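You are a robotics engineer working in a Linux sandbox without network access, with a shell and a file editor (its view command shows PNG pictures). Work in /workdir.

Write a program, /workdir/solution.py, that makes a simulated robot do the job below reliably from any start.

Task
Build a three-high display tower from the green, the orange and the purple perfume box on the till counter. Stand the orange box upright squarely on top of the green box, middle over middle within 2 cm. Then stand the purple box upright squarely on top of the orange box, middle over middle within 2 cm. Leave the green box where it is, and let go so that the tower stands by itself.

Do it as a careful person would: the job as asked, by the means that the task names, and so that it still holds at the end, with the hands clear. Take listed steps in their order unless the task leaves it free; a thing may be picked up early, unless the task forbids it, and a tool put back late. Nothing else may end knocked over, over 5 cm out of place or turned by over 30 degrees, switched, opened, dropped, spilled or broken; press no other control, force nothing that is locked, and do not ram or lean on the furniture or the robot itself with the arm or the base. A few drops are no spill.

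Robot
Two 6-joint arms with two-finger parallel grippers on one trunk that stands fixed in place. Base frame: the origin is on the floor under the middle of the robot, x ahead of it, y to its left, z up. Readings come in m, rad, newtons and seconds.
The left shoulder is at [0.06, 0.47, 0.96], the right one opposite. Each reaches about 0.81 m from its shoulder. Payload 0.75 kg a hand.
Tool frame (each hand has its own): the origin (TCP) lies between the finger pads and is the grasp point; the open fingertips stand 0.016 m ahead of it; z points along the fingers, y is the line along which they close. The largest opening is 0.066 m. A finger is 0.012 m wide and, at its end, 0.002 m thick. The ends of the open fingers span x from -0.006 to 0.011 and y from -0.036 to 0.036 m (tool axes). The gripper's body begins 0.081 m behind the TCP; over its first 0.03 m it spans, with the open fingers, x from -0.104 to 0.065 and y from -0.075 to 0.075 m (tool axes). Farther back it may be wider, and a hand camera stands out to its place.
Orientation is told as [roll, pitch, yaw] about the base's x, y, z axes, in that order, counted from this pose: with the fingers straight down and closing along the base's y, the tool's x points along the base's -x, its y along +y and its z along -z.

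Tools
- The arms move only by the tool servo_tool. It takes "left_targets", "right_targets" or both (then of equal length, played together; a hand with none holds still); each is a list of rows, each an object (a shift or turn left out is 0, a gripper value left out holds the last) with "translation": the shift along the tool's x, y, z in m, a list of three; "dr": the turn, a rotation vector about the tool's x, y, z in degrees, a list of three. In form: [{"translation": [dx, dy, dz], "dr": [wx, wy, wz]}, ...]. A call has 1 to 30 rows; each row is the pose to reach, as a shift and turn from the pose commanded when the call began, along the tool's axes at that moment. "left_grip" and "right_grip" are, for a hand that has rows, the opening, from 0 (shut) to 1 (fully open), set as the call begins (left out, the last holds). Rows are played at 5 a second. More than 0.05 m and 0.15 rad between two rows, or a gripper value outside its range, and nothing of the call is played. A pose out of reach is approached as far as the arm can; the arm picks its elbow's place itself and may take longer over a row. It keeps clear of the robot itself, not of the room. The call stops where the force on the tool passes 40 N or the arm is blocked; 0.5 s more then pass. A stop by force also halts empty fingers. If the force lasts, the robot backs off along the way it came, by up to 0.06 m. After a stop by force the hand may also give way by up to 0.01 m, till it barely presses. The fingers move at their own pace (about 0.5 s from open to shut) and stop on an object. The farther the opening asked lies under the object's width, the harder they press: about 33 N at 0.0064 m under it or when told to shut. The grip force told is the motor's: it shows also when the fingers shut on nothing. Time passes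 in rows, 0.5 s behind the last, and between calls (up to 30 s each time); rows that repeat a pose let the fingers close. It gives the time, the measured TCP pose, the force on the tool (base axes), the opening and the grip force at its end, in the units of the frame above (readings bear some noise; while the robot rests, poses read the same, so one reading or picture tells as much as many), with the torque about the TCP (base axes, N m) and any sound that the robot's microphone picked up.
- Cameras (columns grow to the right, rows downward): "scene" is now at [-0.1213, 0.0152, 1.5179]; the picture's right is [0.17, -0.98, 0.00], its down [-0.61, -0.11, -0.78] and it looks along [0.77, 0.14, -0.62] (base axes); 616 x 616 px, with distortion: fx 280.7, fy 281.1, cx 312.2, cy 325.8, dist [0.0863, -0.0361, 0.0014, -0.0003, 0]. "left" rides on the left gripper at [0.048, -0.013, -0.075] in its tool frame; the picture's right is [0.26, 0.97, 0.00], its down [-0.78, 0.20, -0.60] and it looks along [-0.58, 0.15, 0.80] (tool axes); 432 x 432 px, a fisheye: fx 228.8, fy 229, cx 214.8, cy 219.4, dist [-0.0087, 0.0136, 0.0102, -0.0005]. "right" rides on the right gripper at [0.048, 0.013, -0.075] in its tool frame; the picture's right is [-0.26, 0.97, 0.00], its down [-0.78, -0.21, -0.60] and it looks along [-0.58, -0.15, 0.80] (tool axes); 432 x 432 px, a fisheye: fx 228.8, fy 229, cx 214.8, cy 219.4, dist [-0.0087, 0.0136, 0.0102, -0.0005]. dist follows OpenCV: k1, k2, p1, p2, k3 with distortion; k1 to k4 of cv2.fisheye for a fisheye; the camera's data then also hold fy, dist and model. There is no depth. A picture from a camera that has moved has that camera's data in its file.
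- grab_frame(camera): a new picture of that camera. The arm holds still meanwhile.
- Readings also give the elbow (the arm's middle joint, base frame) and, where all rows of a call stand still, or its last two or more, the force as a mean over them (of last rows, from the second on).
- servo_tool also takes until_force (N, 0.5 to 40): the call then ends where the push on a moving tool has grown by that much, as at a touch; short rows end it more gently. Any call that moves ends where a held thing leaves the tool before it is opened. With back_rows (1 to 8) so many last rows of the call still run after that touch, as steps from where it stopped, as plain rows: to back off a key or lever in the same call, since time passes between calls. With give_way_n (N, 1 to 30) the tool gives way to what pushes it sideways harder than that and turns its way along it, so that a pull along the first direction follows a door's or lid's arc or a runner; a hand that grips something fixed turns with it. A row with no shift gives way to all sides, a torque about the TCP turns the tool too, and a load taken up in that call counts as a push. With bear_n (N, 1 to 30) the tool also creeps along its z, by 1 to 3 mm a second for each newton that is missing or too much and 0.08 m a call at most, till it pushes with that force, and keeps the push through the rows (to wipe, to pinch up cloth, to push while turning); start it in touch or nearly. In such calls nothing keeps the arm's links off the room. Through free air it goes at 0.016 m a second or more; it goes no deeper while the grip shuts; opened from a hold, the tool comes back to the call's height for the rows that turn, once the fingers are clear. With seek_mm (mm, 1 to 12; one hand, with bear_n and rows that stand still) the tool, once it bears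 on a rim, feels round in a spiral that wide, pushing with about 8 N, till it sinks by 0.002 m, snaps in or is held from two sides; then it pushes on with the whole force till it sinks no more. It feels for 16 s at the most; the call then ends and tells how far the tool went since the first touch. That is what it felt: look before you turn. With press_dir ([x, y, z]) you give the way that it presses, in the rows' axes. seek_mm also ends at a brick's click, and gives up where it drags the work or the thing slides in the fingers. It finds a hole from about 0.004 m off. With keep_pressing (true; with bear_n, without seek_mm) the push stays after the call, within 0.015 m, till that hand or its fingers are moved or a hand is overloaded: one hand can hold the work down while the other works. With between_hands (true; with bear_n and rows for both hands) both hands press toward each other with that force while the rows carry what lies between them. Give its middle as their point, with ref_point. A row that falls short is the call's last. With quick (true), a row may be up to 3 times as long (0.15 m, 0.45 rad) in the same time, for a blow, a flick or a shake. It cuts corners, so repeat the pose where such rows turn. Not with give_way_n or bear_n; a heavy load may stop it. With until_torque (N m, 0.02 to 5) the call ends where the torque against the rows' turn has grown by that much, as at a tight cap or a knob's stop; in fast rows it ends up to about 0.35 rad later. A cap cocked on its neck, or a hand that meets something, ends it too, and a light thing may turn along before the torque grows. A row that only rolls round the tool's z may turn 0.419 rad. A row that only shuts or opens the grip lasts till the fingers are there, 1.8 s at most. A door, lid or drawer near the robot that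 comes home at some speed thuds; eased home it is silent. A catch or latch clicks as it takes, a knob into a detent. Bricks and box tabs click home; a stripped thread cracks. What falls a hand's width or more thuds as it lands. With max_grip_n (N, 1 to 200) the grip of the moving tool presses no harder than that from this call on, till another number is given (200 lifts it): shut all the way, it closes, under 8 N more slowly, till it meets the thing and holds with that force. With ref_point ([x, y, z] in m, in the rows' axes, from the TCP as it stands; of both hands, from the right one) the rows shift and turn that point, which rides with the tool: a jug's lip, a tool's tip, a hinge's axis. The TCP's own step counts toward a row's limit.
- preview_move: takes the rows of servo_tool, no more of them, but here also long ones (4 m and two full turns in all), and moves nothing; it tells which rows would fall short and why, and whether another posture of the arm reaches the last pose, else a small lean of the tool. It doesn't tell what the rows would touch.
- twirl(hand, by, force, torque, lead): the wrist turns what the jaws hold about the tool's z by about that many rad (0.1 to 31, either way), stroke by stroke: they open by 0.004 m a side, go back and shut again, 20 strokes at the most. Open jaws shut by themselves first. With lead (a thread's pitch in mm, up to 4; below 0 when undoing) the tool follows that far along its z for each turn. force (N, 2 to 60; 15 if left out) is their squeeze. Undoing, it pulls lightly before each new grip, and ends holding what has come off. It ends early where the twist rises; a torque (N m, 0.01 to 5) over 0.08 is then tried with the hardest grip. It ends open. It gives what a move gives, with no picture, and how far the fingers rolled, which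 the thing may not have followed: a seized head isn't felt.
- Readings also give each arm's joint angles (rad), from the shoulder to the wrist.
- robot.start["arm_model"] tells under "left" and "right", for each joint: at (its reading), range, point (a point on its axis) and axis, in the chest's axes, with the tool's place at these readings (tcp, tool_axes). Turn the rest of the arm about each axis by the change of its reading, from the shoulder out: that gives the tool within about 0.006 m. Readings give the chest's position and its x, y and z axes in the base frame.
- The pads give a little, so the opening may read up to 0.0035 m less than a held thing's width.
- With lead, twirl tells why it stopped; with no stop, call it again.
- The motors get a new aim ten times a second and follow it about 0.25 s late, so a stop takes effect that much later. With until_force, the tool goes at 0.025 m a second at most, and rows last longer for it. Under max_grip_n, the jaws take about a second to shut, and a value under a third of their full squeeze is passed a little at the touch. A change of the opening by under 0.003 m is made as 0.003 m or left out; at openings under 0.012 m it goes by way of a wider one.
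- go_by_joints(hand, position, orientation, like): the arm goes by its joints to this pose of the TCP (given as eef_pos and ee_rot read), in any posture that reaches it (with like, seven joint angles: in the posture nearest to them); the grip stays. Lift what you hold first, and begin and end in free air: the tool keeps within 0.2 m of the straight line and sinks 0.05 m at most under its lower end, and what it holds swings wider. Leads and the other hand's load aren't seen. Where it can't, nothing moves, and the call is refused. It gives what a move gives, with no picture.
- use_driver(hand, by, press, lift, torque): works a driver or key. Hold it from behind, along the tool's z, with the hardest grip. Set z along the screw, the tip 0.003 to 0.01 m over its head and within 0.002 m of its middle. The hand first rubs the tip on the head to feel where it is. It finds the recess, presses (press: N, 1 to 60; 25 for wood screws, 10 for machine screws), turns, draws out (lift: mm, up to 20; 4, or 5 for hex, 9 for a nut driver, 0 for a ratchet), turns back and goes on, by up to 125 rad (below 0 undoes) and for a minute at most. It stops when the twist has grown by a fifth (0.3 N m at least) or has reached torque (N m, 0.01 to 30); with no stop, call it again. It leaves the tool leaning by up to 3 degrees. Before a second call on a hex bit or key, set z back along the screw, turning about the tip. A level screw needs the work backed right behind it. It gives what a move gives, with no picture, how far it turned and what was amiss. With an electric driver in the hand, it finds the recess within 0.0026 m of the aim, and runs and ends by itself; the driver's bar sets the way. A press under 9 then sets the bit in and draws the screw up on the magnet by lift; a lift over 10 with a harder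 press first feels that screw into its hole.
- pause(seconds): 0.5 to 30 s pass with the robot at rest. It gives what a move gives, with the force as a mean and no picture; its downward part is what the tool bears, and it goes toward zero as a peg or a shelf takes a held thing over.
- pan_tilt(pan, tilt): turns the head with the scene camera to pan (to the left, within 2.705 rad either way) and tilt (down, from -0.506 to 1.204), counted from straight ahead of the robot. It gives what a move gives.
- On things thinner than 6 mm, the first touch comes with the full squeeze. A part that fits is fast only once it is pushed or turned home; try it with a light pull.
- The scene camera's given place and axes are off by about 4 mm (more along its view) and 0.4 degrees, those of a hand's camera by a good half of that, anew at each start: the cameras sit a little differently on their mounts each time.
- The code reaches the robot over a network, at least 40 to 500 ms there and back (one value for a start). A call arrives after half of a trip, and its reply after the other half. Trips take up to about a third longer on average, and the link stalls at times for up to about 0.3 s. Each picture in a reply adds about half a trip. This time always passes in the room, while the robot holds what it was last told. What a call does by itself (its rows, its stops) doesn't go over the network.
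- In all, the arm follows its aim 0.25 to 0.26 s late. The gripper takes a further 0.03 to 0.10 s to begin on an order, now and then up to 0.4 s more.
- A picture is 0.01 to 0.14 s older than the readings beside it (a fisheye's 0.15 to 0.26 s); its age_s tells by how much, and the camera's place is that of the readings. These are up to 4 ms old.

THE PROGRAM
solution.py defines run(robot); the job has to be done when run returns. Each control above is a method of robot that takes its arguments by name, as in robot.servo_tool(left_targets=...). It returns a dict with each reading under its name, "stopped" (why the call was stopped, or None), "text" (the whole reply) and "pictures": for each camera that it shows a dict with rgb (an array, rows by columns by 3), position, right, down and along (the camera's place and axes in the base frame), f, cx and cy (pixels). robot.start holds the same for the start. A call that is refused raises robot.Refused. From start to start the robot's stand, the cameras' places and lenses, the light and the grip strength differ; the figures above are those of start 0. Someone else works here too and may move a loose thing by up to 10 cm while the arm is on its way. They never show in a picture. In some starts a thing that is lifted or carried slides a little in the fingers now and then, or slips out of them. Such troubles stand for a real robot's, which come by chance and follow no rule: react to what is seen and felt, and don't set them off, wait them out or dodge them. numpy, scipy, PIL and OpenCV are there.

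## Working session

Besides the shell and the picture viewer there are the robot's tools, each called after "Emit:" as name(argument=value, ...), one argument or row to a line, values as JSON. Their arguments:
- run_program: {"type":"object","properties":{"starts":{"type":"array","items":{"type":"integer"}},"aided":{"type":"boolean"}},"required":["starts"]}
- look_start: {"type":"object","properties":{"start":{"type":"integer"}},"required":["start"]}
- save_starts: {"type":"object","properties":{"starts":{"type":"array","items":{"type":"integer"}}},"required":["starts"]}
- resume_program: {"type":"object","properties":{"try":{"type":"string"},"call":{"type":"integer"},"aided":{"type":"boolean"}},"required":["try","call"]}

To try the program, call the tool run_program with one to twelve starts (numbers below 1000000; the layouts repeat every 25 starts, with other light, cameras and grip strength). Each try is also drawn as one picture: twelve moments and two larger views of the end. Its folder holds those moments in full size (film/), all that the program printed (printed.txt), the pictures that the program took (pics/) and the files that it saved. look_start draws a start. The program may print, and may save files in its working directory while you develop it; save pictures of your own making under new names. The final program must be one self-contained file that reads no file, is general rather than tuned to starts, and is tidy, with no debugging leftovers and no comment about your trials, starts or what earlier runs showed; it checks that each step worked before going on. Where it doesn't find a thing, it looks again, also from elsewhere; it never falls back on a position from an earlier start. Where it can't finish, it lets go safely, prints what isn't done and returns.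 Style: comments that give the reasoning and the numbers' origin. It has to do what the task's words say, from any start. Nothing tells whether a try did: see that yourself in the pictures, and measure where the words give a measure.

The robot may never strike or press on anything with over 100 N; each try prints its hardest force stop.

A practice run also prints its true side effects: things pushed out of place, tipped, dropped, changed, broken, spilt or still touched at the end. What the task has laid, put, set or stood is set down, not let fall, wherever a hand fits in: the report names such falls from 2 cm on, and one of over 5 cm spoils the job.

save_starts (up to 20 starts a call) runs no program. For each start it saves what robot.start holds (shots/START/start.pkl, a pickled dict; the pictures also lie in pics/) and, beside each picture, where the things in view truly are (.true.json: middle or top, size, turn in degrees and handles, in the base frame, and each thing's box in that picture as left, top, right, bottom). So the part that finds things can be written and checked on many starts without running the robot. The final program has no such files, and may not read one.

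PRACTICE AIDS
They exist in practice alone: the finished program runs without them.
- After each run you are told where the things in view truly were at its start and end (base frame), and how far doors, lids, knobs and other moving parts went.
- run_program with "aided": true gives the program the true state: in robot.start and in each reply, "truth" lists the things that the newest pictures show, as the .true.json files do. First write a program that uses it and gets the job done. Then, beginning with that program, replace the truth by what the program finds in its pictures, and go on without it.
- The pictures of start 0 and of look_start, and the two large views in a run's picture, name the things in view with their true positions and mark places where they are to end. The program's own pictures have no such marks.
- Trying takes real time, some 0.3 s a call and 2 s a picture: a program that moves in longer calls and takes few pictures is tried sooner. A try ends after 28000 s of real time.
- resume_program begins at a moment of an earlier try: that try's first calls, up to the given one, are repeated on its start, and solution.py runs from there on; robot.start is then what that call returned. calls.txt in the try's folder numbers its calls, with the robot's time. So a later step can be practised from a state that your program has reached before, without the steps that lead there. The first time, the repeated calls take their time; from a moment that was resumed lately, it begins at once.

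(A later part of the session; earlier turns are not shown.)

Emit:
run_program(
  starts=[0,1,2,3,4,5,6,7],
  aided=true,
)

```text
start 0: the program ran to its end; ended at 165 s after 103 calls; force stops 0; side effects: none; picture: runs/011_start0/film.png
truly, at the start (base frame, m): perfume box middle [0.5, -0.13, 0.947], turned 0.0 degrees; perfume box middle [0.54, 0.01, 0.962], turned 0.0 degrees; perfume box middle [0.5, 0.15, 0.947], turned 0.0 degrees; till total key middle [0.53, 0.56, 1.004], slid to -0.0 (shut 0.0, open 0.004); banknote middle [0.45, -0.51, 0.9], its own corners [[0.416, -0.44, 0.9], [0.416, -0.58, 0.9], [0.484, -0.58, 0.9], [0.484, -0.44, 0.9]], 100% lying open; bank card middle [0.45, -0.32, 0.904], turned -85.0 degrees; till void key middle [0.58, 0.56, 1.004], slid to -0.0 (shut 0.0, open 0.004); change mat middle [0.45, -0.32, 0.902], turned -90.0 degrees; banknote middle [0.45, -0.68, 0.9], its own corners [[0.416, -0.61, 0.9], [0.416, -0.75, 0.9], [0.484, -0.75, 0.9], [0.484, -0.61, 0.9]], 100% lying open; till no sale key middle [0.63, 0.56, 1.004], slid to -0.0 (shut 0.0, open 0.004); cash drawer middle [0.606, 0.53, 0.932], slid to 0.0 (shut 0.0, open 0.22); coin middle [0.43, -0.21, 0.901], turned -90.0 degrees
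truly, at the end (base frame, m): perfume box middle [0.54, 0.008, 1.072], turned 1.0 degrees; perfume box middle [0.54, 0.01, 0.962], turned 0.0 degrees; perfume box middle [0.538, 0.009, 1.167], turned 0.0 degrees; till total key middle [0.53, 0.56, 1.004], slid to -0.0 (shut 0.0, open 0.004); banknote middle [0.45, -0.51, 0.9], its own corners [[0.416, -0.44, 0.9], [0.416, -0.58, 0.9], [0.484, -0.58, 0.9], [0.484, -0.44, 0.9]], 100% lying open; till void key middle [0.58, 0.56, 1.004], slid to -0.0 (shut 0.0, open 0.004); bank card middle [0.45, -0.32, 0.904], turned -85.0 degrees; change mat middle [0.45, -0.32, 0.902], turned -90.0 degrees; till no sale key middle [0.63, 0.56, 1.004], slid to -0.0 (shut 0.0, open 0.004); banknote middle [0.45, -0.68, 0.9], its own corners [[0.416, -0.61, 0.9], [0.416, -0.75, 0.9], [0.484, -0.75, 0.9], [0.484, -0.61, 0.9]], 100% lying open; cash drawer middle [0.606, 0.53, 0.932], slid to 0.0 (shut 0.0, open 0.22); coin middle [0.43, -0.21, 0.901], turned -90.0 degrees
truly, parts that move: till total key slides from 0 (shut) to 4 (open) mm: -0 at the start, -0 to -0 on the way, -0 at the end; till void key slides from 0 (shut) to 4 (open) mm: -0 at the start, -0 to -0 on the way, -0 at the end; till no sale key slides from 0 (shut) to 4 (open) mm: -0 at the start, -0 to -0 on the way, -0 at the end; cash drawer slides from 0 (shut) to 220 (open) mm: 0 at the start, 0 to 0 on the way, 0 at the end; card terminal enter key slides from 0 (shut) to 4 (open) mm: -0 at the start, -0 to -0 on the way, -0 at the end; card terminal nine key slides from 0 (shut) to 4 (open) mm: -0 at the start, -0 to -0 on the way, -0 at the end; card terminal six key slides from 0 (shut) to 4 (open) mm: -0 at the start, -0 to -0 on the way, -0 at the end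; card terminal three key slides from 0 (shut) to 4 (open) mm: -0 at the start, -0 to -0 on the way, -0 at the end
SETUP orange [-44.  26.] -8
Starting over, as the hand camera does not show the orange box where it should be.
The tower stands.

start 1: the program ran to its end; ended at 148 s after 102 calls; force stops 0; side effects: none; picture: runs/011_start1/film.png
truly, at the start (base frame, m): perfume box middle [0.5, -0.08, 0.947], turned 0.0 degrees; perfume box middle [0.54, 0.06, 0.962], turned 0.0 degrees; perfume box middle [0.5, 0.2, 0.947], turned 0.0 degrees; banknote middle [0.45, -0.46, 0.9], its own corners [[0.416, -0.39, 0.9], [0.416, -0.53, 0.9], [0.484, -0.53, 0.9], [0.484, -0.39, 0.9]], 100% lying open; till total key middle [0.53, 0.61, 1.004], slid to -0.0 (shut 0.0, open 0.004); banknote middle [0.45, -0.63, 0.9], its own corners [[0.416, -0.56, 0.9], [0.416, -0.7, 0.9], [0.484, -0.7, 0.9], [0.484, -0.56, 0.9]], 100% lying open; till void key middle [0.58, 0.61, 1.004], slid to -0.0 (shut 0.0, open 0.004); bank card middle [0.45, -0.27, 0.904], turned -85.0 degrees; change mat middle [0.45, -0.27, 0.902], turned -90.0 degrees; till no sale key middle [0.63, 0.61, 1.004], slid to -0.0 (shut 0.0, open 0.004); cash drawer middle [0.606, 0.58, 0.932], slid to 0.0 (shut 0.0, open 0.22); coin middle [0.43, -0.16, 0.901], turned -90.0 degrees
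truly, at the end (base frame, m): perfume box middle [0.54, 0.06, 1.072], turned -1.0 degrees; perfume box middle [0.54, 0.06, 0.962], turned 0.0 degrees; perfume box middle [0.54, 0.061, 1.167], turned -1.0 degrees; till total key middle [0.53, 0.61, 1.004], slid to -0.0 (shut 0.0, open 0.004); banknote middle [0.45, -0.46, 0.9], its own corners [[0.416, -0.39, 0.9], [0.416, -0.53, 0.9], [0.484, -0.53, 0.9], [0.484, -0.39, 0.9]], 100% lying open; till void key middle [0.58, 0.61, 1.004], slid to -0.0 (shut 0.0, open 0.004); banknote middle [0.45, -0.63, 0.9], its own corners [[0.416, -0.56, 0.9], [0.416, -0.7, 0.9], [0.484, -0.7, 0.9], [0.484, -0.56, 0.9]], 100% lying open; bank card middle [0.45, -0.27, 0.904], turned -85.0 degrees; change mat middle [0.45, -0.27, 0.902], turned -90.0 degrees; till no sale key middle [0.63, 0.61, 1.004], slid to -0.0 (shut 0.0, open 0.004); cash drawer middle [0.606, 0.58, 0.932], slid to 0.0 (shut 0.0, open 0.22)
truly, parts that move: till total key slides from 0 (shut) to 4 (open) mm: -0 at the start, -0 to -0 on the way, -0 at the end; till void key slides from 0 (shut) to 4 (open) mm: -0 at the start, -0 to -0 on the way, -0 at the end; till no sale key slides from 0 (shut) to 4 (open) mm: -0 at the start, -0 to -0 on the way, -0 at the end; cash drawer slides from 0 (shut) to 220 (open) mm: 0 at the start, 0 to 0 on the way, 0 at the end; tag deactivator power switch turns from 0 (shut) to 50 (open) degrees: -0 at the start, -0 to -0 on the way, -0 at the end; card terminal enter key slides from 0 (shut) to 4 (open) mm: -0 at the start, -0 to -0 on the way, -0 at the end; card terminal zero key slides from 0 (shut) to 4 (open) mm: -0 at the start, -0 to -0 on the way, -0 at the end; card terminal nine key slides from 0 (shut) to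 4 (open) mm: -0 at the start, -0 to -0 on the way, -0 at the end
SETUP orange [-60.  42.] 8
Starting over, as the hand camera does not show the orange box where it should be.
The tower stands.

start 2: the program ran to its end; ended at 251 s after 138 calls; force stops 0; side effects: none; picture: runs/011_start2/film.png
truly, at the start (base frame, m): perfume box middle [0.4, -0.18, 0.947], turned 0.0 degrees; perfume box middle [0.44, -0.04, 0.962], turned 0.0 degrees; perfume box middle [0.4, 0.1, 0.947], turned 0.0 degrees; till total key middle [0.43, 0.51, 1.004], slid to -0.0 (shut 0.0, open 0.004); till void key middle [0.48, 0.51, 1.004], slid to -0.0 (shut 0.0, open 0.004); till no sale key middle [0.53, 0.51, 1.004], slid to -0.0 (shut 0.0, open 0.004); cash drawer middle [0.506, 0.48, 0.932], slid to 0.0 (shut 0.0, open 0.22); coin middle [0.33, -0.26, 0.901], turned -90.0 degrees; bank card middle [0.35, -0.37, 0.904], turned -85.0 degrees; change mat middle [0.35, -0.37, 0.902], turned -90.0 degrees; till roll middle [0.6, 0.605, 1.027], turned -90.0 degrees; till middle [0.57, 0.48, 1.015], turned -90.0 degrees; tag deactivator power switch middle [0.595, -0.18, 0.934], turned to -0.0 degrees (shut 0.0, open 50.0); calculator middle [0.38, 0.8, 0.91], turned -90.0 degrees
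truly, at the end (base frame, m): perfume box middle [0.443, -0.034, 1.072], turned 0.0 degrees; perfume box middle [0.44, -0.04, 0.962], turned 0.0 degrees; perfume box middle [0.443, -0.036, 1.167], turned -1.0 degrees; till total key middle [0.43, 0.51, 1.004], slid to -0.0 (shut 0.0, open 0.004); till void key middle [0.48, 0.51, 1.004], slid to -0.0 (shut 0.0, open 0.004); till no sale key middle [0.53, 0.51, 1.004], slid to -0.0 (shut 0.0, open 0.004); bank card middle [0.35, -0.37, 0.904], turned -85.0 degrees; banknote middle [0.35, -0.56, 0.9], its own corners [[0.316, -0.49, 0.9], [0.316, -0.63, 0.9], [0.384, -0.63, 0.9], [0.384, -0.49, 0.9]], 100% lying open; change mat middle [0.35, -0.37, 0.902], turned -90.0 degrees; cash drawer middle [0.506, 0.48, 0.932], slid to 0.0 (shut 0.0, open 0.22); till roll middle [0.6, 0.605, 1.027], turned -90.0 degrees; coin middle [0.33, -0.26, 0.901], turned -90.0 degrees; till middle [0.57, 0.48, 1.015], turned -90.0 degrees; banknote middle [0.35, -0.73, 0.9], its own corners [[0.316, -0.66, 0.9], [0.316, -0.8, 0.9], [0.384, -0.8, 0.9], [0.384, -0.66, 0.9]], 100% lying open
truly, parts that move: till total key slides from 0 (shut) to 4 (open) mm: -0 at the start, -0 to -0 on the way, -0 at the end; till void key slides from 0 (shut) to 4 (open) mm: -0 at the start, -0 to -0 on the way, -0 at the end; till no sale key slides from 0 (shut) to 4 (open) mm: -0 at the start, -0 to -0 on the way, -0 at the end; cash drawer slides from 0 (shut) to 220 (open) mm: 0 at the start, 0 to 0 on the way, 0 at the end; tag deactivator power switch turns from 0 (shut) to 50 (open) degrees: -0 at the start, -0 to -0 on the way, -0 at the end; card terminal clear key slides from 0 (shut) to 4 (open) mm: -0 at the start, -0 to -0 on the way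, -0 at the end; card terminal zero key slides from 0 (shut) to 4 (open) mm: -0 at the start, -0 to -0 on the way, -0 at the end; card terminal enter key slides from 0 (shut) to 4 (open) mm: -0 at the start, -0 to -0 on the way, -0 at the end
SETUP purple [-12. -52.] -11
Starting over, as the purple box has slid in the fingers.
Starting over, as the purple box has slid in the fingers.
Starting over, as the right arm was stopped in row 6 (right hand): the held thing left the tool; the commanded pose is now the measured one.
Starting over, as the purple box has slid in the fingers.
The tower stands.

start 3: the program ran to its end; ended at 189 s after 114 calls; force stops 0; side effects: none; picture: runs/011_start3/film.png
truly, at the start (base frame, m): perfume box middle [0.5, -0.13, 0.947], turned 0.0 degrees; perfume box middle [0.54, 0.01, 0.962], turned 0.0 degrees; perfume box middle [0.5, 0.15, 0.947], turned 0.0 degrees; till total key middle [0.53, 0.56, 1.004], slid to -0.0 (shut 0.0, open 0.004); banknote middle [0.45, -0.51, 0.9], its own corners [[0.416, -0.44, 0.9], [0.416, -0.58, 0.9], [0.484, -0.58, 0.9], [0.484, -0.44, 0.9]], 100% lying open; bank card middle [0.45, -0.32, 0.904], turned -85.0 degrees; till void key middle [0.58, 0.56, 1.004], slid to -0.0 (shut 0.0, open 0.004); change mat middle [0.45, -0.32, 0.902], turned -90.0 degrees; banknote middle [0.45, -0.68, 0.9], its own corners [[0.416, -0.61, 0.9], [0.416, -0.75, 0.9], [0.484, -0.75, 0.9], [0.484, -0.61, 0.9]], 100% lying open; till no sale key middle [0.63, 0.56, 1.004], slid to -0.0 (shut 0.0, open 0.004); cash drawer middle [0.606, 0.53, 0.932], slid to 0.0 (shut 0.0, open 0.22); coin middle [0.43, -0.21, 0.901], turned -90.0 degrees
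truly, at the end (base frame, m): perfume box middle [0.545, 0.013, 1.072], turned 0.0 degrees; perfume box middle [0.54, 0.01, 0.962], turned 0.0 degrees; perfume box middle [0.547, 0.014, 1.167], turned 0.0 degrees; till total key middle [0.53, 0.56, 1.004], slid to -0.0 (shut 0.0, open 0.004); banknote middle [0.45, -0.51, 0.9], its own corners [[0.416, -0.44, 0.9], [0.416, -0.58, 0.9], [0.484, -0.58, 0.9], [0.484, -0.44, 0.9]], 100% lying open; till void key middle [0.58, 0.56, 1.004], slid to -0.0 (shut 0.0, open 0.004); bank card middle [0.45, -0.32, 0.904], turned -85.0 degrees; change mat middle [0.45, -0.32, 0.902], turned -90.0 degrees; till no sale key middle [0.63, 0.56, 1.004], slid to -0.0 (shut 0.0, open 0.004); banknote middle [0.45, -0.68, 0.9], its own corners [[0.416, -0.61, 0.9], [0.416, -0.75, 0.9], [0.484, -0.75, 0.9], [0.484, -0.61, 0.9]], 100% lying open; cash drawer middle [0.606, 0.53, 0.932], slid to 0.0 (shut 0.0, open 0.22); coin middle [0.43, -0.21, 0.901], turned -90.0 degrees
truly, parts that move: till total key slides from 0 (shut) to 4 (open) mm: -0 at the start, -0 to -0 on the way, -0 at the end; till void key slides from 0 (shut) to 4 (open) mm: -0 at the start, -0 to -0 on the way, -0 at the end; till no sale key slides from 0 (shut) to 4 (open) mm: -0 at the start, -0 to -0 on the way, -0 at the end; cash drawer slides from 0 (shut) to 220 (open) mm: 0 at the start, 0 to 0 on the way, 0 at the end; tag deactivator power switch turns from 0 (shut) to 50 (open) degrees: -0 at the start, -0 to -0 on the way, -0 at the end; card terminal enter key slides from 0 (shut) to 4 (open) mm: -0 at the start, -0 to -0 on the way, -0 at the end; card terminal zero key slides from 0 (shut) to 4 (open) mm: -0 at the start, -0 to -0 on the way, -0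 at the end; card terminal clear key slides from 0 (shut) to 4 (open) mm: -0 at the start, -0 to -0 on the way, -0 at the end
SETUP green [18. 30.] 6
Starting over, as the hand camera does not show the green box where it should be.
Starting over, as the orange box has slid in the fingers.
Starting over, as the purple box has slid in the fingers.
The tower stands.

start 4: the program ran to its end; ended at 190 s after 102 calls; force stops 0; side effects: none; picture: runs/011_start4/film.png
truly, at the start (base frame, m): perfume box middle [0.5, -0.08, 0.947], turned 0.0 degrees; perfume box middle [0.54, 0.06, 0.962], turned 0.0 degrees; perfume box middle [0.5, 0.2, 0.947], turned 0.0 degrees; banknote middle [0.45, -0.46, 0.9], its own corners [[0.416, -0.39, 0.9], [0.416, -0.53, 0.9], [0.484, -0.53, 0.9], [0.484, -0.39, 0.9]], 100% lying open; banknote middle [0.45, -0.63, 0.9], its own corners [[0.416, -0.56, 0.9], [0.416, -0.7, 0.9], [0.484, -0.7, 0.9], [0.484, -0.56, 0.9]], 100% lying open; bank card middle [0.45, -0.27, 0.904], turned -85.0 degrees; change mat middle [0.45, -0.27, 0.902], turned -90.0 degrees; coin middle [0.43, -0.16, 0.901], turned -90.0 degrees
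truly, at the end (base frame, m): perfume box middle [0.541, 0.058, 1.072], turned 1.0 degrees; perfume box middle [0.54, 0.06, 0.962], turned 0.0 degrees; perfume box middle [0.541, 0.06, 1.167], turned 0.0 degrees; till total key middle [0.53, 0.61, 1.004], slid to -0.0 (shut 0.0, open 0.004); banknote middle [0.45, -0.46, 0.9], its own corners [[0.416, -0.39, 0.9], [0.416, -0.53, 0.9], [0.484, -0.53, 0.9], [0.484, -0.39, 0.9]], 100% lying open; till void key middle [0.58, 0.61, 1.004], slid to -0.0 (shut 0.0, open 0.004); banknote middle [0.45, -0.63, 0.9], its own corners [[0.416, -0.56, 0.9], [0.416, -0.7, 0.9], [0.484, -0.7, 0.9], [0.484, -0.56, 0.9]], 100% lying open; bank card middle [0.45, -0.27, 0.904], turned -85.0 degrees; change mat middle [0.45, -0.27, 0.902], turned -90.0 degrees; till no sale key middle [0.63, 0.61, 1.004], slid to -0.0 (shut 0.0, open 0.004); cash drawer middle [0.606, 0.58, 0.932], slid to 0.0 (shut 0.0, open 0.22)
truly, parts that move: till total key slides from 0 (shut) to 4 (open) mm: -0 at the start, -0 to -0 on the way, -0 at the end; till void key slides from 0 (shut) to 4 (open) mm: -0 at the start, -0 to -0 on the way, -0 at the end; till no sale key slides from 0 (shut) to 4 (open) mm: -0 at the start, -0 to -0 on the way, -0 at the end; cash drawer slides from 0 (shut) to 220 (open) mm: 0 at the start, 0 to 0 on the way, 0 at the end; tag deactivator power switch turns from 0 (shut) to 50 (open) degrees: -0 at the start, -0 to -0 on the way, -0 at the end; card terminal enter key slides from 0 (shut) to 4 (open) mm: -0 at the start, -0 to -0 on the way, -0 at the end; card terminal zero key slides from 0 (shut) to 4 (open) mm: -0 at the start, -0 to -0 on the way, -0 at the end; card terminal nine key slides from 0 (shut) to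 4 (open) mm: -0 at the start, -0 to -0 on the way, -0 at the end
SETUP orange [56. 50.] 7
Starting over, as the hand camera does not show the orange box where it should be.
The tower stands.

start 5: the program ran to its end; ended at 280 s after 183 calls; force stops 0; side effects: none; picture: runs/011_start5/film.png
truly, at the start (base frame, m): perfume box middle [0.4, -0.18, 0.947], turned 0.0 degrees; perfume box middle [0.44, -0.04, 0.962], turned 0.0 degrees; perfume box middle [0.4, 0.1, 0.947], turned 0.0 degrees; till total key middle [0.43, 0.51, 1.004], slid to -0.0 (shut 0.0, open 0.004); till void key middle [0.48, 0.51, 1.004], slid to -0.0 (shut 0.0, open 0.004); till no sale key middle [0.53, 0.51, 1.004], slid to -0.0 (shut 0.0, open 0.004); cash drawer middle [0.506, 0.48, 0.932], slid to 0.0 (shut 0.0, open 0.22); coin middle [0.33, -0.26, 0.901], turned -90.0 degrees; bank card middle [0.35, -0.37, 0.904], turned -85.0 degrees; change mat middle [0.35, -0.37, 0.902], turned -90.0 degrees; till roll middle [0.6, 0.605, 1.027], turned -90.0 degrees; till middle [0.57, 0.48, 1.015], turned -90.0 degrees; tag deactivator power switch middle [0.595, -0.18, 0.934], turned to -0.0 degrees (shut 0.0, open 50.0); calculator middle [0.38, 0.8, 0.91], turned -90.0 degrees
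truly, at the end (base frame, m): perfume box middle [0.439, -0.042, 1.072], turned 0.0 degrees; perfume box middle [0.44, -0.04, 0.962], turned 0.0 degrees; perfume box middle [0.439, -0.043, 1.167], turned -1.0 degrees; till total key middle [0.43, 0.51, 1.004], slid to -0.0 (shut 0.0, open 0.004); till void key middle [0.48, 0.51, 1.004], slid to -0.0 (shut 0.0, open 0.004); till no sale key middle [0.53, 0.51, 1.004], slid to -0.0 (shut 0.0, open 0.004); banknote middle [0.35, -0.56, 0.9], its own corners [[0.316, -0.49, 0.9], [0.316, -0.63, 0.9], [0.384, -0.63, 0.9], [0.384, -0.49, 0.9]], 100% lying open; bank card middle [0.35, -0.37, 0.904], turned -85.0 degrees; change mat middle [0.35, -0.37, 0.902], turned -90.0 degrees; cash drawer middle [0.506, 0.48, 0.932], slid to 0.0 (shut 0.0, open 0.22); till roll middle [0.6, 0.605, 1.027], turned -90.0 degrees; coin middle [0.33, -0.26, 0.901], turned -90.0 degrees; till middle [0.57, 0.48, 1.015], turned -90.0 degrees; banknote middle [0.35, -0.73, 0.9], its own corners [[0.316, -0.66, 0.9], [0.316, -0.8, 0.9], [0.384, -0.8, 0.9], [0.384, -0.66, 0.9]], 100% lying open
truly, parts that move: till total key slides from 0 (shut) to 4 (open) mm: -0 at the start, -0 to -0 on the way, -0 at the end; till void key slides from 0 (shut) to 4 (open) mm: -0 at the start, -0 to -0 on the way, -0 at the end; till no sale key slides from 0 (shut) to 4 (open) mm: -0 at the start, -0 to -0 on the way, -0 at the end; cash drawer slides from 0 (shut) to 220 (open) mm: 0 at the start, 0 to 0 on the way, 0 at the end; tag deactivator power switch turns from 0 (shut) to 50 (open) degrees: -0 at the start, -0 to -0 on the way, -0 at the end; card terminal enter key slides from 0 (shut) to 4 (open) mm: -0 at the start, -0 to -0 on the way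, -0 at the end; card terminal zero key slides from 0 (shut) to 4 (open) mm: -0 at the start, -0 to -0 on the way, -0 at the end; card terminal nine key slides from 0 (shut) to 4 (open) mm: -0 at the start, -0 to -0 on the way, -0 at the end
SETUP orange [-48.  11.] 4
Starting over, as the hand camera does not show the orange box where it should be.
Starting over, as the orange box has slid in the fingers.
Starting over, as the orange box has slid in the fingers.
Starting over, as the orange box has slid in the fingers.
Starting over, as the orange box has slid in the fingers.
The tower stands.

start 6: the program ran to its end; ended at 123 s after 76 calls; force stops 0; side effects: none; picture: runs/011_start6/film.png
truly, at the start (base frame, m): perfume box middle [0.5, -0.13, 0.947], turned 0.0 degrees; perfume box middle [0.54, 0.01, 0.962], turned 0.0 degrees; perfume box middle [0.5, 0.15, 0.947], turned 0.0 degrees; till total key middle [0.53, 0.56, 1.004], slid to -0.0 (shut 0.0, open 0.004); banknote middle [0.45, -0.51, 0.9], its own corners [[0.416, -0.44, 0.9], [0.416, -0.58, 0.9], [0.484, -0.58, 0.9], [0.484, -0.44, 0.9]], 100% lying open; bank card middle [0.45, -0.32, 0.904], turned -85.0 degrees; till void key middle [0.58, 0.56, 1.004], slid to -0.0 (shut 0.0, open 0.004); change mat middle [0.45, -0.32, 0.902], turned -90.0 degrees; banknote middle [0.45, -0.68, 0.9], its own corners [[0.416, -0.61, 0.9], [0.416, -0.75, 0.9], [0.484, -0.75, 0.9], [0.484, -0.61, 0.9]], 100% lying open; till no sale key middle [0.63, 0.56, 1.004], slid to -0.0 (shut 0.0, open 0.004); cash drawer middle [0.606, 0.53, 0.932], slid to 0.0 (shut 0.0, open 0.22); coin middle [0.43, -0.21, 0.901], turned -90.0 degrees
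truly, at the end (base frame, m): perfume box middle [0.543, 0.009, 1.072], turned -1.0 degrees; perfume box middle [0.54, 0.01, 0.962], turned 0.0 degrees; perfume box middle [0.542, 0.007, 1.167], turned -2.0 degrees; till total key middle [0.53, 0.56, 1.004], slid to -0.0 (shut 0.0, open 0.004); banknote middle [0.45, -0.51, 0.9], its own corners [[0.416, -0.44, 0.9], [0.416, -0.58, 0.9], [0.484, -0.58, 0.9], [0.484, -0.44, 0.9]], 100% lying open; till void key middle [0.58, 0.56, 1.004], slid to -0.0 (shut 0.0, open 0.004); bank card middle [0.45, -0.32, 0.904], turned -85.0 degrees; change mat middle [0.45, -0.32, 0.902], turned -90.0 degrees; till no sale key middle [0.63, 0.56, 1.004], slid to -0.0 (shut 0.0, open 0.004); banknote middle [0.45, -0.68, 0.9], its own corners [[0.416, -0.61, 0.9], [0.416, -0.75, 0.9], [0.484, -0.75, 0.9], [0.484, -0.61, 0.9]], 100% lying open; cash drawer middle [0.606, 0.53, 0.932], slid to 0.0 (shut 0.0, open 0.22); coin middle [0.43, -0.21, 0.901], turned -90.0 degrees
truly, parts that move: till total key slides from 0 (shut) to 4 (open) mm: -0 at the start, -0 to -0 on the way, -0 at the end; till void key slides from 0 (shut) to 4 (open) mm: -0 at the start, -0 to -0 on the way, -0 at the end; till no sale key slides from 0 (shut) to 4 (open) mm: -0 at the start, -0 to -0 on the way, -0 at the end; cash drawer slides from 0 (shut) to 220 (open) mm: 0 at the start, 0 to 0 on the way, 0 at the end; tag deactivator power switch turns from 0 (shut) to 50 (open) degrees: -0 at the start, -0 to -0 on the way, -0 at the end; card terminal enter key slides from 0 (shut) to 4 (open) mm: -0 at the start, -0 to -0 on the way, -0 at the end; card terminal zero key slides from 0 (shut) to 4 (open) mm: -0 at the start, -0 to -0 on the way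, -0 at the end; card terminal clear key slides from 0 (shut) to 4 (open) mm: -0 at the start, -0 to -0 on the way, -0 at the end
SETUP green [-22.  27.] -2
Starting over, as the hand camera does not show the green box where it should be.
The tower stands.

start 7: the program ran to its end; ended at 127 s after 76 calls; force stops 0; side effects: none; picture: runs/011_start7/film.png
truly, at the start (base frame, m): perfume box middle [0.5, -0.08, 0.947], turned 0.0 degrees; perfume box middle [0.54, 0.06, 0.962], turned 0.0 degrees; perfume box middle [0.5, 0.2, 0.947], turned 0.0 degrees; banknote middle [0.45, -0.46, 0.9], its own corners [[0.416, -0.39, 0.9], [0.416, -0.53, 0.9], [0.484, -0.53, 0.9], [0.484, -0.39, 0.9]], 100% lying open; till total key middle [0.53, 0.61, 1.004], slid to -0.0 (shut 0.0, open 0.004); banknote middle [0.45, -0.63, 0.9], its own corners [[0.416, -0.56, 0.9], [0.416, -0.7, 0.9], [0.484, -0.7, 0.9], [0.484, -0.56, 0.9]], 100% lying open; till void key middle [0.58, 0.61, 1.004], slid to -0.0 (shut 0.0, open 0.004); bank card middle [0.45, -0.27, 0.904], turned -85.0 degrees; change mat middle [0.45, -0.27, 0.902], turned -90.0 degrees; till no sale key middle [0.63, 0.61, 1.004], slid to -0.0 (shut 0.0, open 0.004); cash drawer middle [0.606, 0.58, 0.932], slid to 0.0 (shut 0.0, open 0.22); coin middle [0.43, -0.16, 0.901], turned -90.0 degrees
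truly, at the end (base frame, m): perfume box middle [0.541, 0.06, 1.072], turned 0.0 degrees; perfume box middle [0.54, 0.06, 0.962], turned 0.0 degrees; perfume box middle [0.541, 0.06, 1.167], turned -1.0 degrees; till total key middle [0.53, 0.61, 1.004], slid to -0.0 (shut 0.0, open 0.004); banknote middle [0.45, -0.46, 0.9], its own corners [[0.416, -0.39, 0.9], [0.416, -0.53, 0.9], [0.484, -0.53, 0.9], [0.484, -0.39, 0.9]], 100% lying open; till void key middle [0.58, 0.61, 1.004], slid to -0.0 (shut 0.0, open 0.004); banknote middle [0.45, -0.63, 0.9], its own corners [[0.416, -0.56, 0.9], [0.416, -0.7, 0.9], [0.484, -0.7, 0.9], [0.484, -0.56, 0.9]], 100% lying open; bank card middle [0.45, -0.27, 0.904], turned -85.0 degrees; change mat middle [0.45, -0.27, 0.902], turned -90.0 degrees; till no sale key middle [0.63, 0.61, 1.004], slid to -0.0 (shut 0.0, open 0.004); cash drawer middle [0.606, 0.58, 0.932], slid to 0.0 (shut 0.0, open 0.22)
truly, parts that move: till total key slides from 0 (shut) to 4 (open) mm: -0 at the start, -0 to -0 on the way, -0 at the end; till void key slides from 0 (shut) to 4 (open) mm: -0 at the start, -0 to -0 on the way, -0 at the end; till no sale key slides from 0 (shut) to 4 (open) mm: -0 at the start, -0 to -0 on the way, -0 at the end; cash drawer slides from 0 (shut) to 220 (open) mm: 0 at the start, 0 to 0 on the way, 0 at the end; tag deactivator power switch turns from 0 (shut) to 50 (open) degrees: -0 at the start, -0 to -0 on the way, -0 at the end; card terminal enter key slides from 0 (shut) to 4 (open) mm: -0 at the start, -0 to -0 on the way, -0 at the end; card terminal zero key slides from 0 (shut) to 4 (open) mm: -0 at the start, -0 to -0 on the way, -0 at the end; card terminal clear key slides from 0 (shut)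 to 4 (open) mm: -0 at the start, -0 to -0 on the way, -0 at the end
SETUP green [-66.  17.] -3
Starting over, as the hand camera does not show the green box where it should be.
The tower stands.
```

```bash
cd /workdir && ls && cat build.sh && wc -l src/*.py && cat src/a_base.py src/b_vision.py
```

```text
__pycache__
build.sh
dev
pics
runs
shots
solution.py
src
src_v1
src_v2
start0
#!/bin/bash
cd /workdir
if [ "$1" = final ]; then cat src/[a-y]_*.py > solution.py; else cat src/*_*.py > solution.py; fi
python3 -m py_compile solution.py
  134 src/a_base.py
  303 src/b_vision.py
  176 src/c_arm.py
  123 src/d_track.py
  194 src/e_plan.py
  239 src/f_task.py
   69 src/z_debug.py
 1238 total
"""Stack the orange perfume box on the green one and the purple box on the orange one.

The tower's top is out of reach with the fingers pointing down, so a box is taken from the
robot's side, across its narrow width, with the hand nearly level. The head camera finds the
boxes and judges the result. The arm's readings are off by about a centimetre and some degrees,
so all close work goes by the hand camera: the boxes' outlines in it tell where the hand truly
is and how a box sits in the fingers.
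"""
import copy
import itertools
from collections import namedtuple

import cv2
import numpy as np
from scipy import ndimage
from scipy.spatial.transform import Rotation

DEG = np.pi / 180

# The shop, as measured: the counter's height, each box's length, width and height (m), and the
# hue of its card (degrees) with half of the saturation that it usually shows.
COUNTER_Z = 0.900
SIZE = {"green": np.array([0.070, 0.042, 0.125]),
        "orange": np.array([0.070, 0.042, 0.095]),
        "purple": np.array([0.070, 0.042, 0.095])}
HUE = {"green": (130, 0.12), "orange": (41, 0.16), "purple": (261, 0.15)}
STANDS_ON = {"orange": "green", "purple": "orange"}
CORNERS = np.array(list(itertools.product((-0.5, 0.5), repeat=3)))

# The gripper, from the robot's description (tool frame, m).
FINGERS_DOWN = np.diag([-1.0, 1.0, -1.0])
FULL_OPENING = 0.066
FINGERTIP = 0.016
BODY_BACK, BODY_BELOW, BODY_ABOVE, BODY_SIDE = 0.081, 0.065, 0.104, 0.075
# Cross-sections that enclose a finger as the hand camera shows it: z, x from, x to, thickness.
FINGER = [(0.017, -0.008, 0.008, 0.004), (-0.025, -0.022, 0.017, 0.026), (-0.070, -0.040, 0.026, 0.042)]


class Trouble(Exception):
    """A step did not work out; the hand backs off and the job is looked at afresh."""


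# ---------------------------------------------------------------------------------- geometry

inv = np.linalg.inv
norm = np.linalg.norm


def frame(position=(0, 0, 0), turn=(0, 0, 0)):
    """A 4 x 4 pose from a position and a rotation vector."""
    pose = np.eye(4)
    pose[:3, :3] = cv2.Rodrigues(np.array(turn, float))[0]
    pose[:3, 3] = position
    return pose


def apply(pose, points):
    return np.asarray(points) @ pose[:3, :3].T + pose[:3, 3]


def turn_of(matrix):
    return Rotation.from_matrix(matrix[:3, :3]).as_rotvec()


def nudged(pose, change):
    """The pose shifted by change[:3] and turned about its own origin by change[3:]."""
    result = frame(pose[:3, 3] + change[:3], change[3:])
    result[:3, :3] = result[:3, :3] @ pose[:3, :3]
    return result


def gap(pose, goal):
    """The change that nudges pose into goal."""
    return np.r_[goal[:3, 3] - pose[:3, 3], turn_of(goal[:3, :3] @ pose[:3, :3].T)]


def spread(shift, degrees):
    """Standard deviations for the six numbers of a nudge."""
    return np.r_[np.ones(3) * shift, np.ones(3) * degrees * DEG]


def tool_pose(position, heading, dip):
    """The fingers point along heading, dip below the level, and close along a level line."""
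    axes = Rotation.from_euler("xyz", [0, dip - np.pi / 2, heading]).as_matrix() @ FINGERS_DOWN
    return frame(position, turn_of(axes))


def heading_of(pose):
    """The compass direction at right angles to the pose's y axis (tools and boxes alike)."""
    return np.arctan2(-pose[0, 1], pose[1, 1])


def beside(pose, ahead=0.0, left=0.0, up=0.0):
    """The pose shifted along level axes that follow its heading."""
    return frame(apply(frame(turn=(0, 0, heading_of(pose))), [ahead, left, up])) @ pose


def height_of(colour, pose):
    return np.abs(pose[2, :3]) @ SIZE[colour]


def foot_of(colour, pose):
    return pose[2, 3] - height_of(colour, pose) / 2


def distance_to_box(colour, pose, points):
    outside = np.abs(apply(inv(pose), points)) - SIZE[colour] / 2
    return norm(np.maximum(outside, 0), axis=1).min()


def lattice(low, high, spacing):
    """Points that fill an axis-aligned block."""
    axes = [np.linspace(a, b, int(np.ceil((b - a) / spacing)) + 1) for a, b in zip(low, high)]
    return np.stack(np.meshgrid(*axes), -1).reshape(-1, 3)


def finger_slices(opening, count):
    """The corners of count slices through the finger on the tool's +y side."""
    known = np.array(FINGER)[::-1]
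    slices = []
    for z in np.linspace(known[0, 0], known[-1, 0], count):
        low, high, thick = (np.interp(z, known[:, 0], known[:, i]) for i in (1, 2, 3))
        slices.append([(x, opening / 2 + y, z) for x in (low, high) for y in (0, thick)])
    return np.array(slices)


def hand_points(opening):
    """Points all over the fingers, the gripper's body and the wrist, to check clearance with."""
    finger = finger_slices(opening, 8).reshape(-1, 3)
    body = lattice((-BODY_ABOVE, -BODY_SIDE, -BODY_BACK - 0.04), (BODY_BELOW, BODY_SIDE, -BODY_BACK), 0.025)
    wrist = lattice((-0.04, -0.04, -0.24), (0.04, 0.04, -0.12), 0.04)
    return np.vstack([finger, finger * [1, -1, 1], body, wrist])


# ------------------------------------------------------------------------------------ vision

def sample(image, pixels):
    """The image's values at (column, row) places; 0 outside it."""
    return ndimage.map_coordinates(image, [pixels[..., 1], pixels[..., 0]], order=1)


class View:
    """One picture: its lens, the camera's place as read, and where each box's colour shows."""

    def __init__(self, picture):
        self.lens = picture
        self.pose = frame(picture["position"],
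                          turn_of(np.array([picture[axis] for axis in ("right", "down", "along")]).T))
        self.fisheye = picture.get("model") == "fisheye"

        # Most of the shop is grey, which gives away the camera's colour cast.
        rgb = np.asarray(picture["rgb"], np.float32)
        self.grey = rgb.mean(2)
        plain = (self.grey > 40) & (self.grey < 220) & (np.ptp(rgb, axis=2) < 0.25 * self.grey)
        if plain.any():
            rgb = rgb / np.median(rgb[plain] / self.grey[plain][:, None], axis=0)
        rgb = cv2.GaussianBlur(rgb, (0, 0), 0.6)
        # Where a lamp is mirrored, the picture is burnt out and says nothing about colour.
        self.glare = (cv2.blur(self.grey, (3, 3)) > 225).astype(np.float32)

        # In the plane of hues the granite's black and white specks all vanish. A box's tint is
        # linear in the pixel values, so blur does not shift its edges.
        red = rgb[..., 0] - (rgb[..., 1] + rgb[..., 2]) / 2
        lime = (rgb[..., 1] - rgb[..., 2]) * np.sqrt(3) / 2
        self.saturation = np.hypot(red, lime) / (rgb.max(2) + 20)
        self.tint, self.mask = {}, {}
        for colour, (hue, saturation) in HUE.items():
            along = red * np.cos(hue * DEG) + lime * np.sin(hue * DEG)
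            across = lime * np.cos(hue * DEG) - red * np.sin(hue * DEG)
            # 4 grey levels cover the grain; the hue may be off by 23 degrees. Print is filled in.
            coloured = (along > 4 + saturation * rgb.max(2)) & (np.abs(across) < np.tan(23 * DEG) * along)
            self.tint[colour] = along
            self.mask[colour] = ndimage.binary_fill_holes(coloured).astype(np.float32)

        # Where a box can be seen at all: the fisheye's image circle has a radius of 1.14 f.
        self.clear = np.pad(np.ones(np.subtract(self.grey.shape, 2), np.float32), 1)
        if self.fisheye:
            row, column = np.indices(self.grey.shape)
            self.clear[np.hypot(column - picture["cx"], row - picture["cy"]) > 1.14 * picture["f"]] = 0

    def project(self, points):
        """Pixels of points in the camera's frame, by OpenCV's two lens models."""
        lens, k = self.lens, self.lens["dist"]
        x, y, z = np.moveaxis(points, -1, 0)
        # The polynomials hold only within the field of view, hence the caps.
        if self.fisheye:
            radius = np.maximum(np.hypot(x, y), 1e-9)
            t = np.minimum(np.arctan2(radius, z), 1.6)
            scale = t * (1 + k[0] * t**2 + k[1] * t**4 + k[2] * t**6 + k[3] * t**8) / radius
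            u, v = x * scale, y * scale
        else:
            x, y = x / np.maximum(z, 0.01), y / np.maximum(z, 0.01)
            r2 = np.minimum(x * x + y * y, 2.5)
            scale = 1 + k[0] * r2 + k[1] * r2**2 + k[4] * r2**3
            u = x * scale + 2 * k[2] * x * y + k[3] * (r2 + 2 * x * x)
            v = y * scale + 2 * k[3] * x * y + k[2] * (r2 + 2 * y * y)
        return np.stack([lens["cx"] + lens["f"] * u, lens["cy"] + lens["fy"] * v], -1)

    def point_at_height(self, pixel, z):
        """Where the ray through a pixel of the head camera meets a level plane, or None."""
        lens = self.lens
        matrix = np.array([[lens["f"], 0, lens["cx"]], [0, lens["fy"], lens["cy"]], [0, 0, 1]])
        flat = cv2.undistortPoints(np.array([[pixel]], float), matrix, np.array(lens["dist"], float))
        ray = self.pose[:3, :3] @ np.r_[flat.ravel(), 1]
        return self.pose[:3, 3] + ray * (z - self.pose[2, 3]) / ray[2] if ray[2] < -0.05 else None

    def block_fingers(self, mount, opening):
        """Rule out the pixels that the fingers cover; mount is the camera's pose in the tool."""
        for side in (1, -1):
            slices = self.project(apply(inv(mount), finger_slices(opening, 16) * [1, side, 1]))
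            for pair in zip(slices, slices[1:]):
                cv2.fillConvexPoly(self.clear, cv2.convexHull(np.vstack(pair).round().astype(np.int32)), 0)


def outline(colour, pose, spacing):
    """Points (box frame) on a box's outline and on the creases round its lit top, as a camera
    sees them. With each come its edge's direction, the way into the face whose colour ends there,
    the cosine at which that face is seen, and whether it lies on a crease."""
    half, eye, unit = SIZE[colour] / 2, inv(pose)[:3, 3], np.eye(3)
    rows = [np.empty((0, 11))]
    for (face, other), sign, other_sign in itertools.product(itertools.permutations(range(3), 2), (-1, 1), (-1, 1)):
        crease = other_sign * eye[other] > half[other]
        if sign * eye[face] <= half[face] or (crease and (other, other_sign) != (2, 1)):
            continue
        axis = 3 - face - other
        count = max(4, int(2 * half[axis] / spacing))
        shares = np.linspace(-1, 1, count + 2)[1:-1, None]
        points = (shares * unit[axis] + sign * unit[face] + other_sign * unit[other]) * half
        cosine = (sign * eye[face] - half[face]) / norm(points - eye, axis=1)
        rows.append(np.c_[points, np.tile(np.r_[unit[axis], -other_sign * unit[other]], (count, 1)),
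                          cosine, np.full(count, crease)])
    rows = np.vstack(rows)
    return rows[:, :3], rows[:, 3:6], rows[:, 6:9], rows[:, 9], rows[:, 10] > 0


def hidden(colour, poses, points):
    """Which of a box's points (camera frame) lie behind another box. That one is taken 1 mm
    larger but lower, so that it covers the edges that it stands on and not those that stand on it."""
    result = np.zeros(len(points), bool)
    for other in poses.keys() - {colour}:
        back, half = inv(poses[other] @ frame((0, 0, -0.003))), SIZE[other] / 2 + 0.001
        rays = apply(back, points) - back[:3, 3] + 1e-12
        low, high = (-half - back[:3, 3]) / rays, (half - back[:3, 3]) / rays
        enter, leave = np.minimum(low, high).max(1), np.maximum(low, high).min(1)
        result |= (enter < np.minimum(leave, 1)) & (leave > 0)
    return result


Edges = namedtuple("Edges", "points pixels normals expected")


def match_edges(view, colour, poses, reach):
    """Find a box's edges within reach pixels of where they are expected."""
    pose = poses[colour]
    spacing = max(0.002, 2.5 * norm(pose[:3, 3]) / view.lens["f"])
    points, directions, inward, cosine, crease = outline(colour, pose, spacing)
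    pixels = view.project(apply(pose, points))
    along = view.project(apply(pose, points + 1e-4 * directions)) - pixels
    along /= norm(along, axis=1, keepdims=True) + 1e-12
    outward = along[:, ::-1] * [1, -1]
    outward *= np.sign(np.sum(outward * (pixels - view.project(apply(pose, points + 1e-4 * inward))), 1))[:, None]
    seen = ~hidden(colour, poses, apply(pose, points)) & (sample(view.glare, pixels - 3 * outward) < 0.5)
    for step in (-3, 0, 3):
        seen &= sample(view.clear, pixels + step * outward) > 0.99

    steps = np.arange(-reach - 3, reach + 3.1, 0.5)
    lines = pixels[:, None] + steps[None, :, None] * outward[:, None]
    mask, each = sample(view.mask[colour], lines), np.arange(len(points))
    if reach > 3:
        # From afar: the cut that leaves most colour inside and least outside, which print cannot fool.
        clear = sample(view.clear, lines)
        best = np.cumsum((mask - 0.4) * clear, 1)[:, :-3].argmax(1)
        found = (best > 3) & (best < len(steps) - 4) & (clear[each, best + 3] > 0.99) & ~crease
        offset = steps[best]
    else:
        # From near: where the tint falls, or at a crease the brightness rises, most steeply;
        # a parabola gives the fraction of a pixel.
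        tint, grey = (sum(sample(image, lines + step * along[:, None]) for step in (-1, 0, 1))
                      for image in (view.tint[colour], view.grey))
        fall = ndimage.gaussian_filter1d(np.where(crease[:, None], grey, -tint), 1.6, order=1, mode="nearest")
        best = fall[:, 5:-5].argmax(1) + 5
        before, peak, after = (fall[each, best + step] for step in (-1, 0, 1))
        distinct = np.where(crease, grey[each, best + 5] > 1.25 * grey[each, best - 5],
                            tint[each, best + 5] < 0.6 * tint[each, best - 5])
        found = (peak >= np.maximum(before, after)) & (mask[each, best - 5] > 0.5) & distinct
        offset = steps[best] + 0.25 * (after - before) / np.maximum(2 * peak - before - after, 1e-6)
    found &= seen
    # At a grazing view (under about 17 degrees) the film on a box mirrors the room, so a face's
    # edge is not missed there.
    expected = int(np.sum(seen & (found | ((cosine > 0.3) & ~crease))))
    return Edges(points[found], (pixels + offset[:, None] * outward)[found], outward[found], expected)


# surprise is the squared size of the change, in standard deviations.
Fit = namedtuple("Fit", "change covariance surprise matched expected")


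def fit_outlines(view, poses_for, covariance, start=None, reaches=(14, 14, 8, 5, 3, 3, 2, 2)):
    """Fit the boxes' outlines to a picture by robust Gauss-Newton steps, in an ever narrower band.

    poses_for(change) gives the boxes' poses in the camera's frame; covariance tells how large
    a change is likely.
    """
    prior = inv(covariance)
    change = np.zeros(len(prior)) if start is None else start

    def misses(trial):
        poses = poses_for(trial)
        return [np.sum((view.project(apply(poses[colour], e.points)) - e.pixels) * e.normals, 1)
                for colour, e in edges.items()]

    for reach in reaches:
        expected = poses_for(change)
        edges = {colour: match_edges(view, colour, expected, reach) for colour in expected}
        miss = np.concatenate(misses(change))
        slope = np.stack([np.concatenate(misses(change + step)) - miss
                          for step in 1e-5 * np.eye(len(change))], 1) / 1e-5
        scale = max(0.5, reach / 4)
        for _ in range(4):
            # Neighbouring points share their errors, so each counts as three times less sure.
            weight = 1 / (1 + (miss / scale) ** 2) / (3 * scale) ** 2
            information = slope.T @ (slope * weight[:, None]) + prior
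            change = change - np.linalg.solve(information, slope.T @ (weight * miss) + prior @ change)
            miss = np.concatenate(misses(change))
    matched = {colour: int(np.sum(np.abs(m) < 1.3)) for colour, m in zip(edges, misses(change))}
    return Fit(change, inv(information), change @ prior @ change, matched,
               {colour: e.expected for colour, e in edges.items()})


# The ways a box can rest, as turns from upright: standing, on a narrow side, on a broad side.
RESTS = [(0, 0, 0), (0, np.pi / 2, 0), (np.pi / 2, 0, 0)]


def within(corners, pixels):
    """Which pixels lie inside the convex hull of the corners."""
    hull = cv2.convexHull(corners.astype(np.float32))[:, 0]
    sides, offsets = np.roll(hull, -1, 0) - hull, pixels[:, None] - hull
    return np.all(sides[:, 0] * offsets[..., 1] >= sides[:, 1] * offsets[..., 0], 1)


def likeness(view, colour, pose, blob):
    """How well a box at this pose explains a blob: shared area over joint area, and shading."""
    corners = apply(pose, CORNERS * SIZE[colour])
    drawn = view.project(apply(inv(view.pose), corners))
    low, high = np.clip([np.floor(drawn.min(0)), np.ceil(drawn.max(0))], 0, np.subtract(blob.shape[::-1], 1))
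    pixels = lattice(np.r_[low, 0], np.r_[high, 0], 1)[:, :2].round().astype(int)
    pixels = pixels[within(drawn, pixels)]
    columns, rows = pixels.T
    shared = blob[rows, columns]
    # Glare, and another box that covers part of this one, count neither way.
    own = shared | (view.glare[rows, columns] > 0)
    covered = view.clear[rows, columns] == 0
    overlap = shared.sum() / (blob.sum() + np.sum(~own & ~covered))
    # From the head, a standing and a lying box have much the same outline. The top face tells them
    # apart: the lamps light it far more than the sides, unless another box stands on it.
    top = within(drawn[corners[:, 2] > pose[2, 3]], pixels)
    known = own | (top & covered)
    if not shared.any() or top[known].all() or not top[known].any():
        return overlap, 0.0
    grey = view.grey[rows, columns]
    lit = np.where(top & covered & ~own, 2 * np.median(grey[shared]), grey)
    return overlap, np.corrcoef(top[known], lit[known])[0, 1]


def find_box(view, colour, support=None):
    """The pose of a box in a picture of the head camera, or None.

    It may rest on the counter in any way, or on support: the middle of another box's top.
    """
    whole, view = view.clear, copy.copy(view)
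    labels, _ = ndimage.label(ndimage.binary_closing(view.mask[colour] > 0, iterations=2))
    areas = np.bincount(labels.ravel())
    best, best_score = None, 0.0
    # A box covers some 700 pixels, the coin a tenth of that.
    for label in np.flatnonzero(areas[1:] > 150) + 1:
        blob = labels == label
        middle = ndimage.center_of_mass(blob)[::-1]
        for rest, on_box in itertools.product(RESTS, {False, support is not None}):
            z = (support[2] if on_box else COUNTER_Z) + height_of(colour, frame(turn=rest)) / 2
            place = view.point_at_height(middle, z)
            # Only what is within the arms' reach counts; the shelves hold boxes of all colours.
            if place is None or not (0.15 < place[0] < 0.9 and abs(place[1]) < 0.7):
                continue
            if on_box:
                if norm(place[:2] - support[:2]) > 0.07:
                    continue
                place[:2] = support[:2]
            # Any other box may be in front of this one, except the one that it stands on.
            in_front = SIZE.keys() - {colour, STANDS_ON[colour] if on_box else None}
            view.clear = whole * (sum(view.mask[other] for other in in_front) == 0)
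            for heading in np.arange(-60, 91, 30) * DEG:
                guess = frame(place, (0, 0, heading)) @ frame(turn=rest)

                def moved(change):
                    return nudged(guess, np.r_[change[:2], 0, 0, 0, change[2]])

                fit = fit_outlines(view, lambda change: {colour: inv(view.pose) @ moved(change)},
                                   np.diag([0.03, 0.03, 25 * DEG]) ** 2, reaches=(12, 7, 4, 3, 2))
                overlap, shading = likeness(view, colour, moved(fit.change), blob)
                # A true fit overlaps by about 0.9; glare or a finger in the way may cost some of that.
                if overlap > 0.6 and overlap + 0.5 * shading > best_score:
                    best, best_score = moved(fit.change), overlap + 0.5 * shading
    return best


def find_boxes(view, colours):
    """The poses of those boxes that the head camera shows, from the tower's foot upward."""
    boxes = {}
    for colour in colours:
        lower = STANDS_ON.get(colour)
        top = boxes[lower][:3, 3] + [0, 0, height_of(lower, boxes[lower]) / 2] if lower in boxes else None
        pose = find_box(view, colour, top)
        if pose is not None:
            boxes[colour] = pose
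    if not boxes:
        return boxes

    # Once more all together, now that it is known which box hides which.
    def moved(change):
        return {colour: nudged(pose, np.r_[part[:2], 0, 0, 0, part[2]])
                for (colour, pose), part in zip(boxes.items(), change.reshape(-1, 3))}

    fit = fit_outlines(view, lambda change: {c: inv(view.pose) @ pose for c, pose in moved(change).items()},
                       np.diag([0.01, 0.01, 10 * DEG] * len(boxes)) ** 2, reaches=(5, 3, 2, 2, 2))
    return moved(fit.change)


def bare_counter(view, boxes):
    """A map of the head camera's pixels that show bare granite: grey, and speckled at least half
    as much as the granite beside the boxes."""
    speckle = cv2.blur(np.abs(view.grey - cv2.medianBlur(view.grey, 5)), (5, 5)) / (cv2.blur(view.grey, (5, 5)) + 60)
    ring = [[pose[0, 3] + 0.07 * np.cos(a), pose[1, 3] + 0.07 * np.sin(a), COUNTER_Z]
            for pose in boxes.values() for a in np.linspace(70, 290, 12) * DEG]
    usual = np.median(sample(speckle, view.project(apply(inv(view.pose), ring))))
    return ((speckle > 0.5 * usual) & (cv2.blur(view.saturation, (3, 3)) < 0.12)).astype(np.float32)
```

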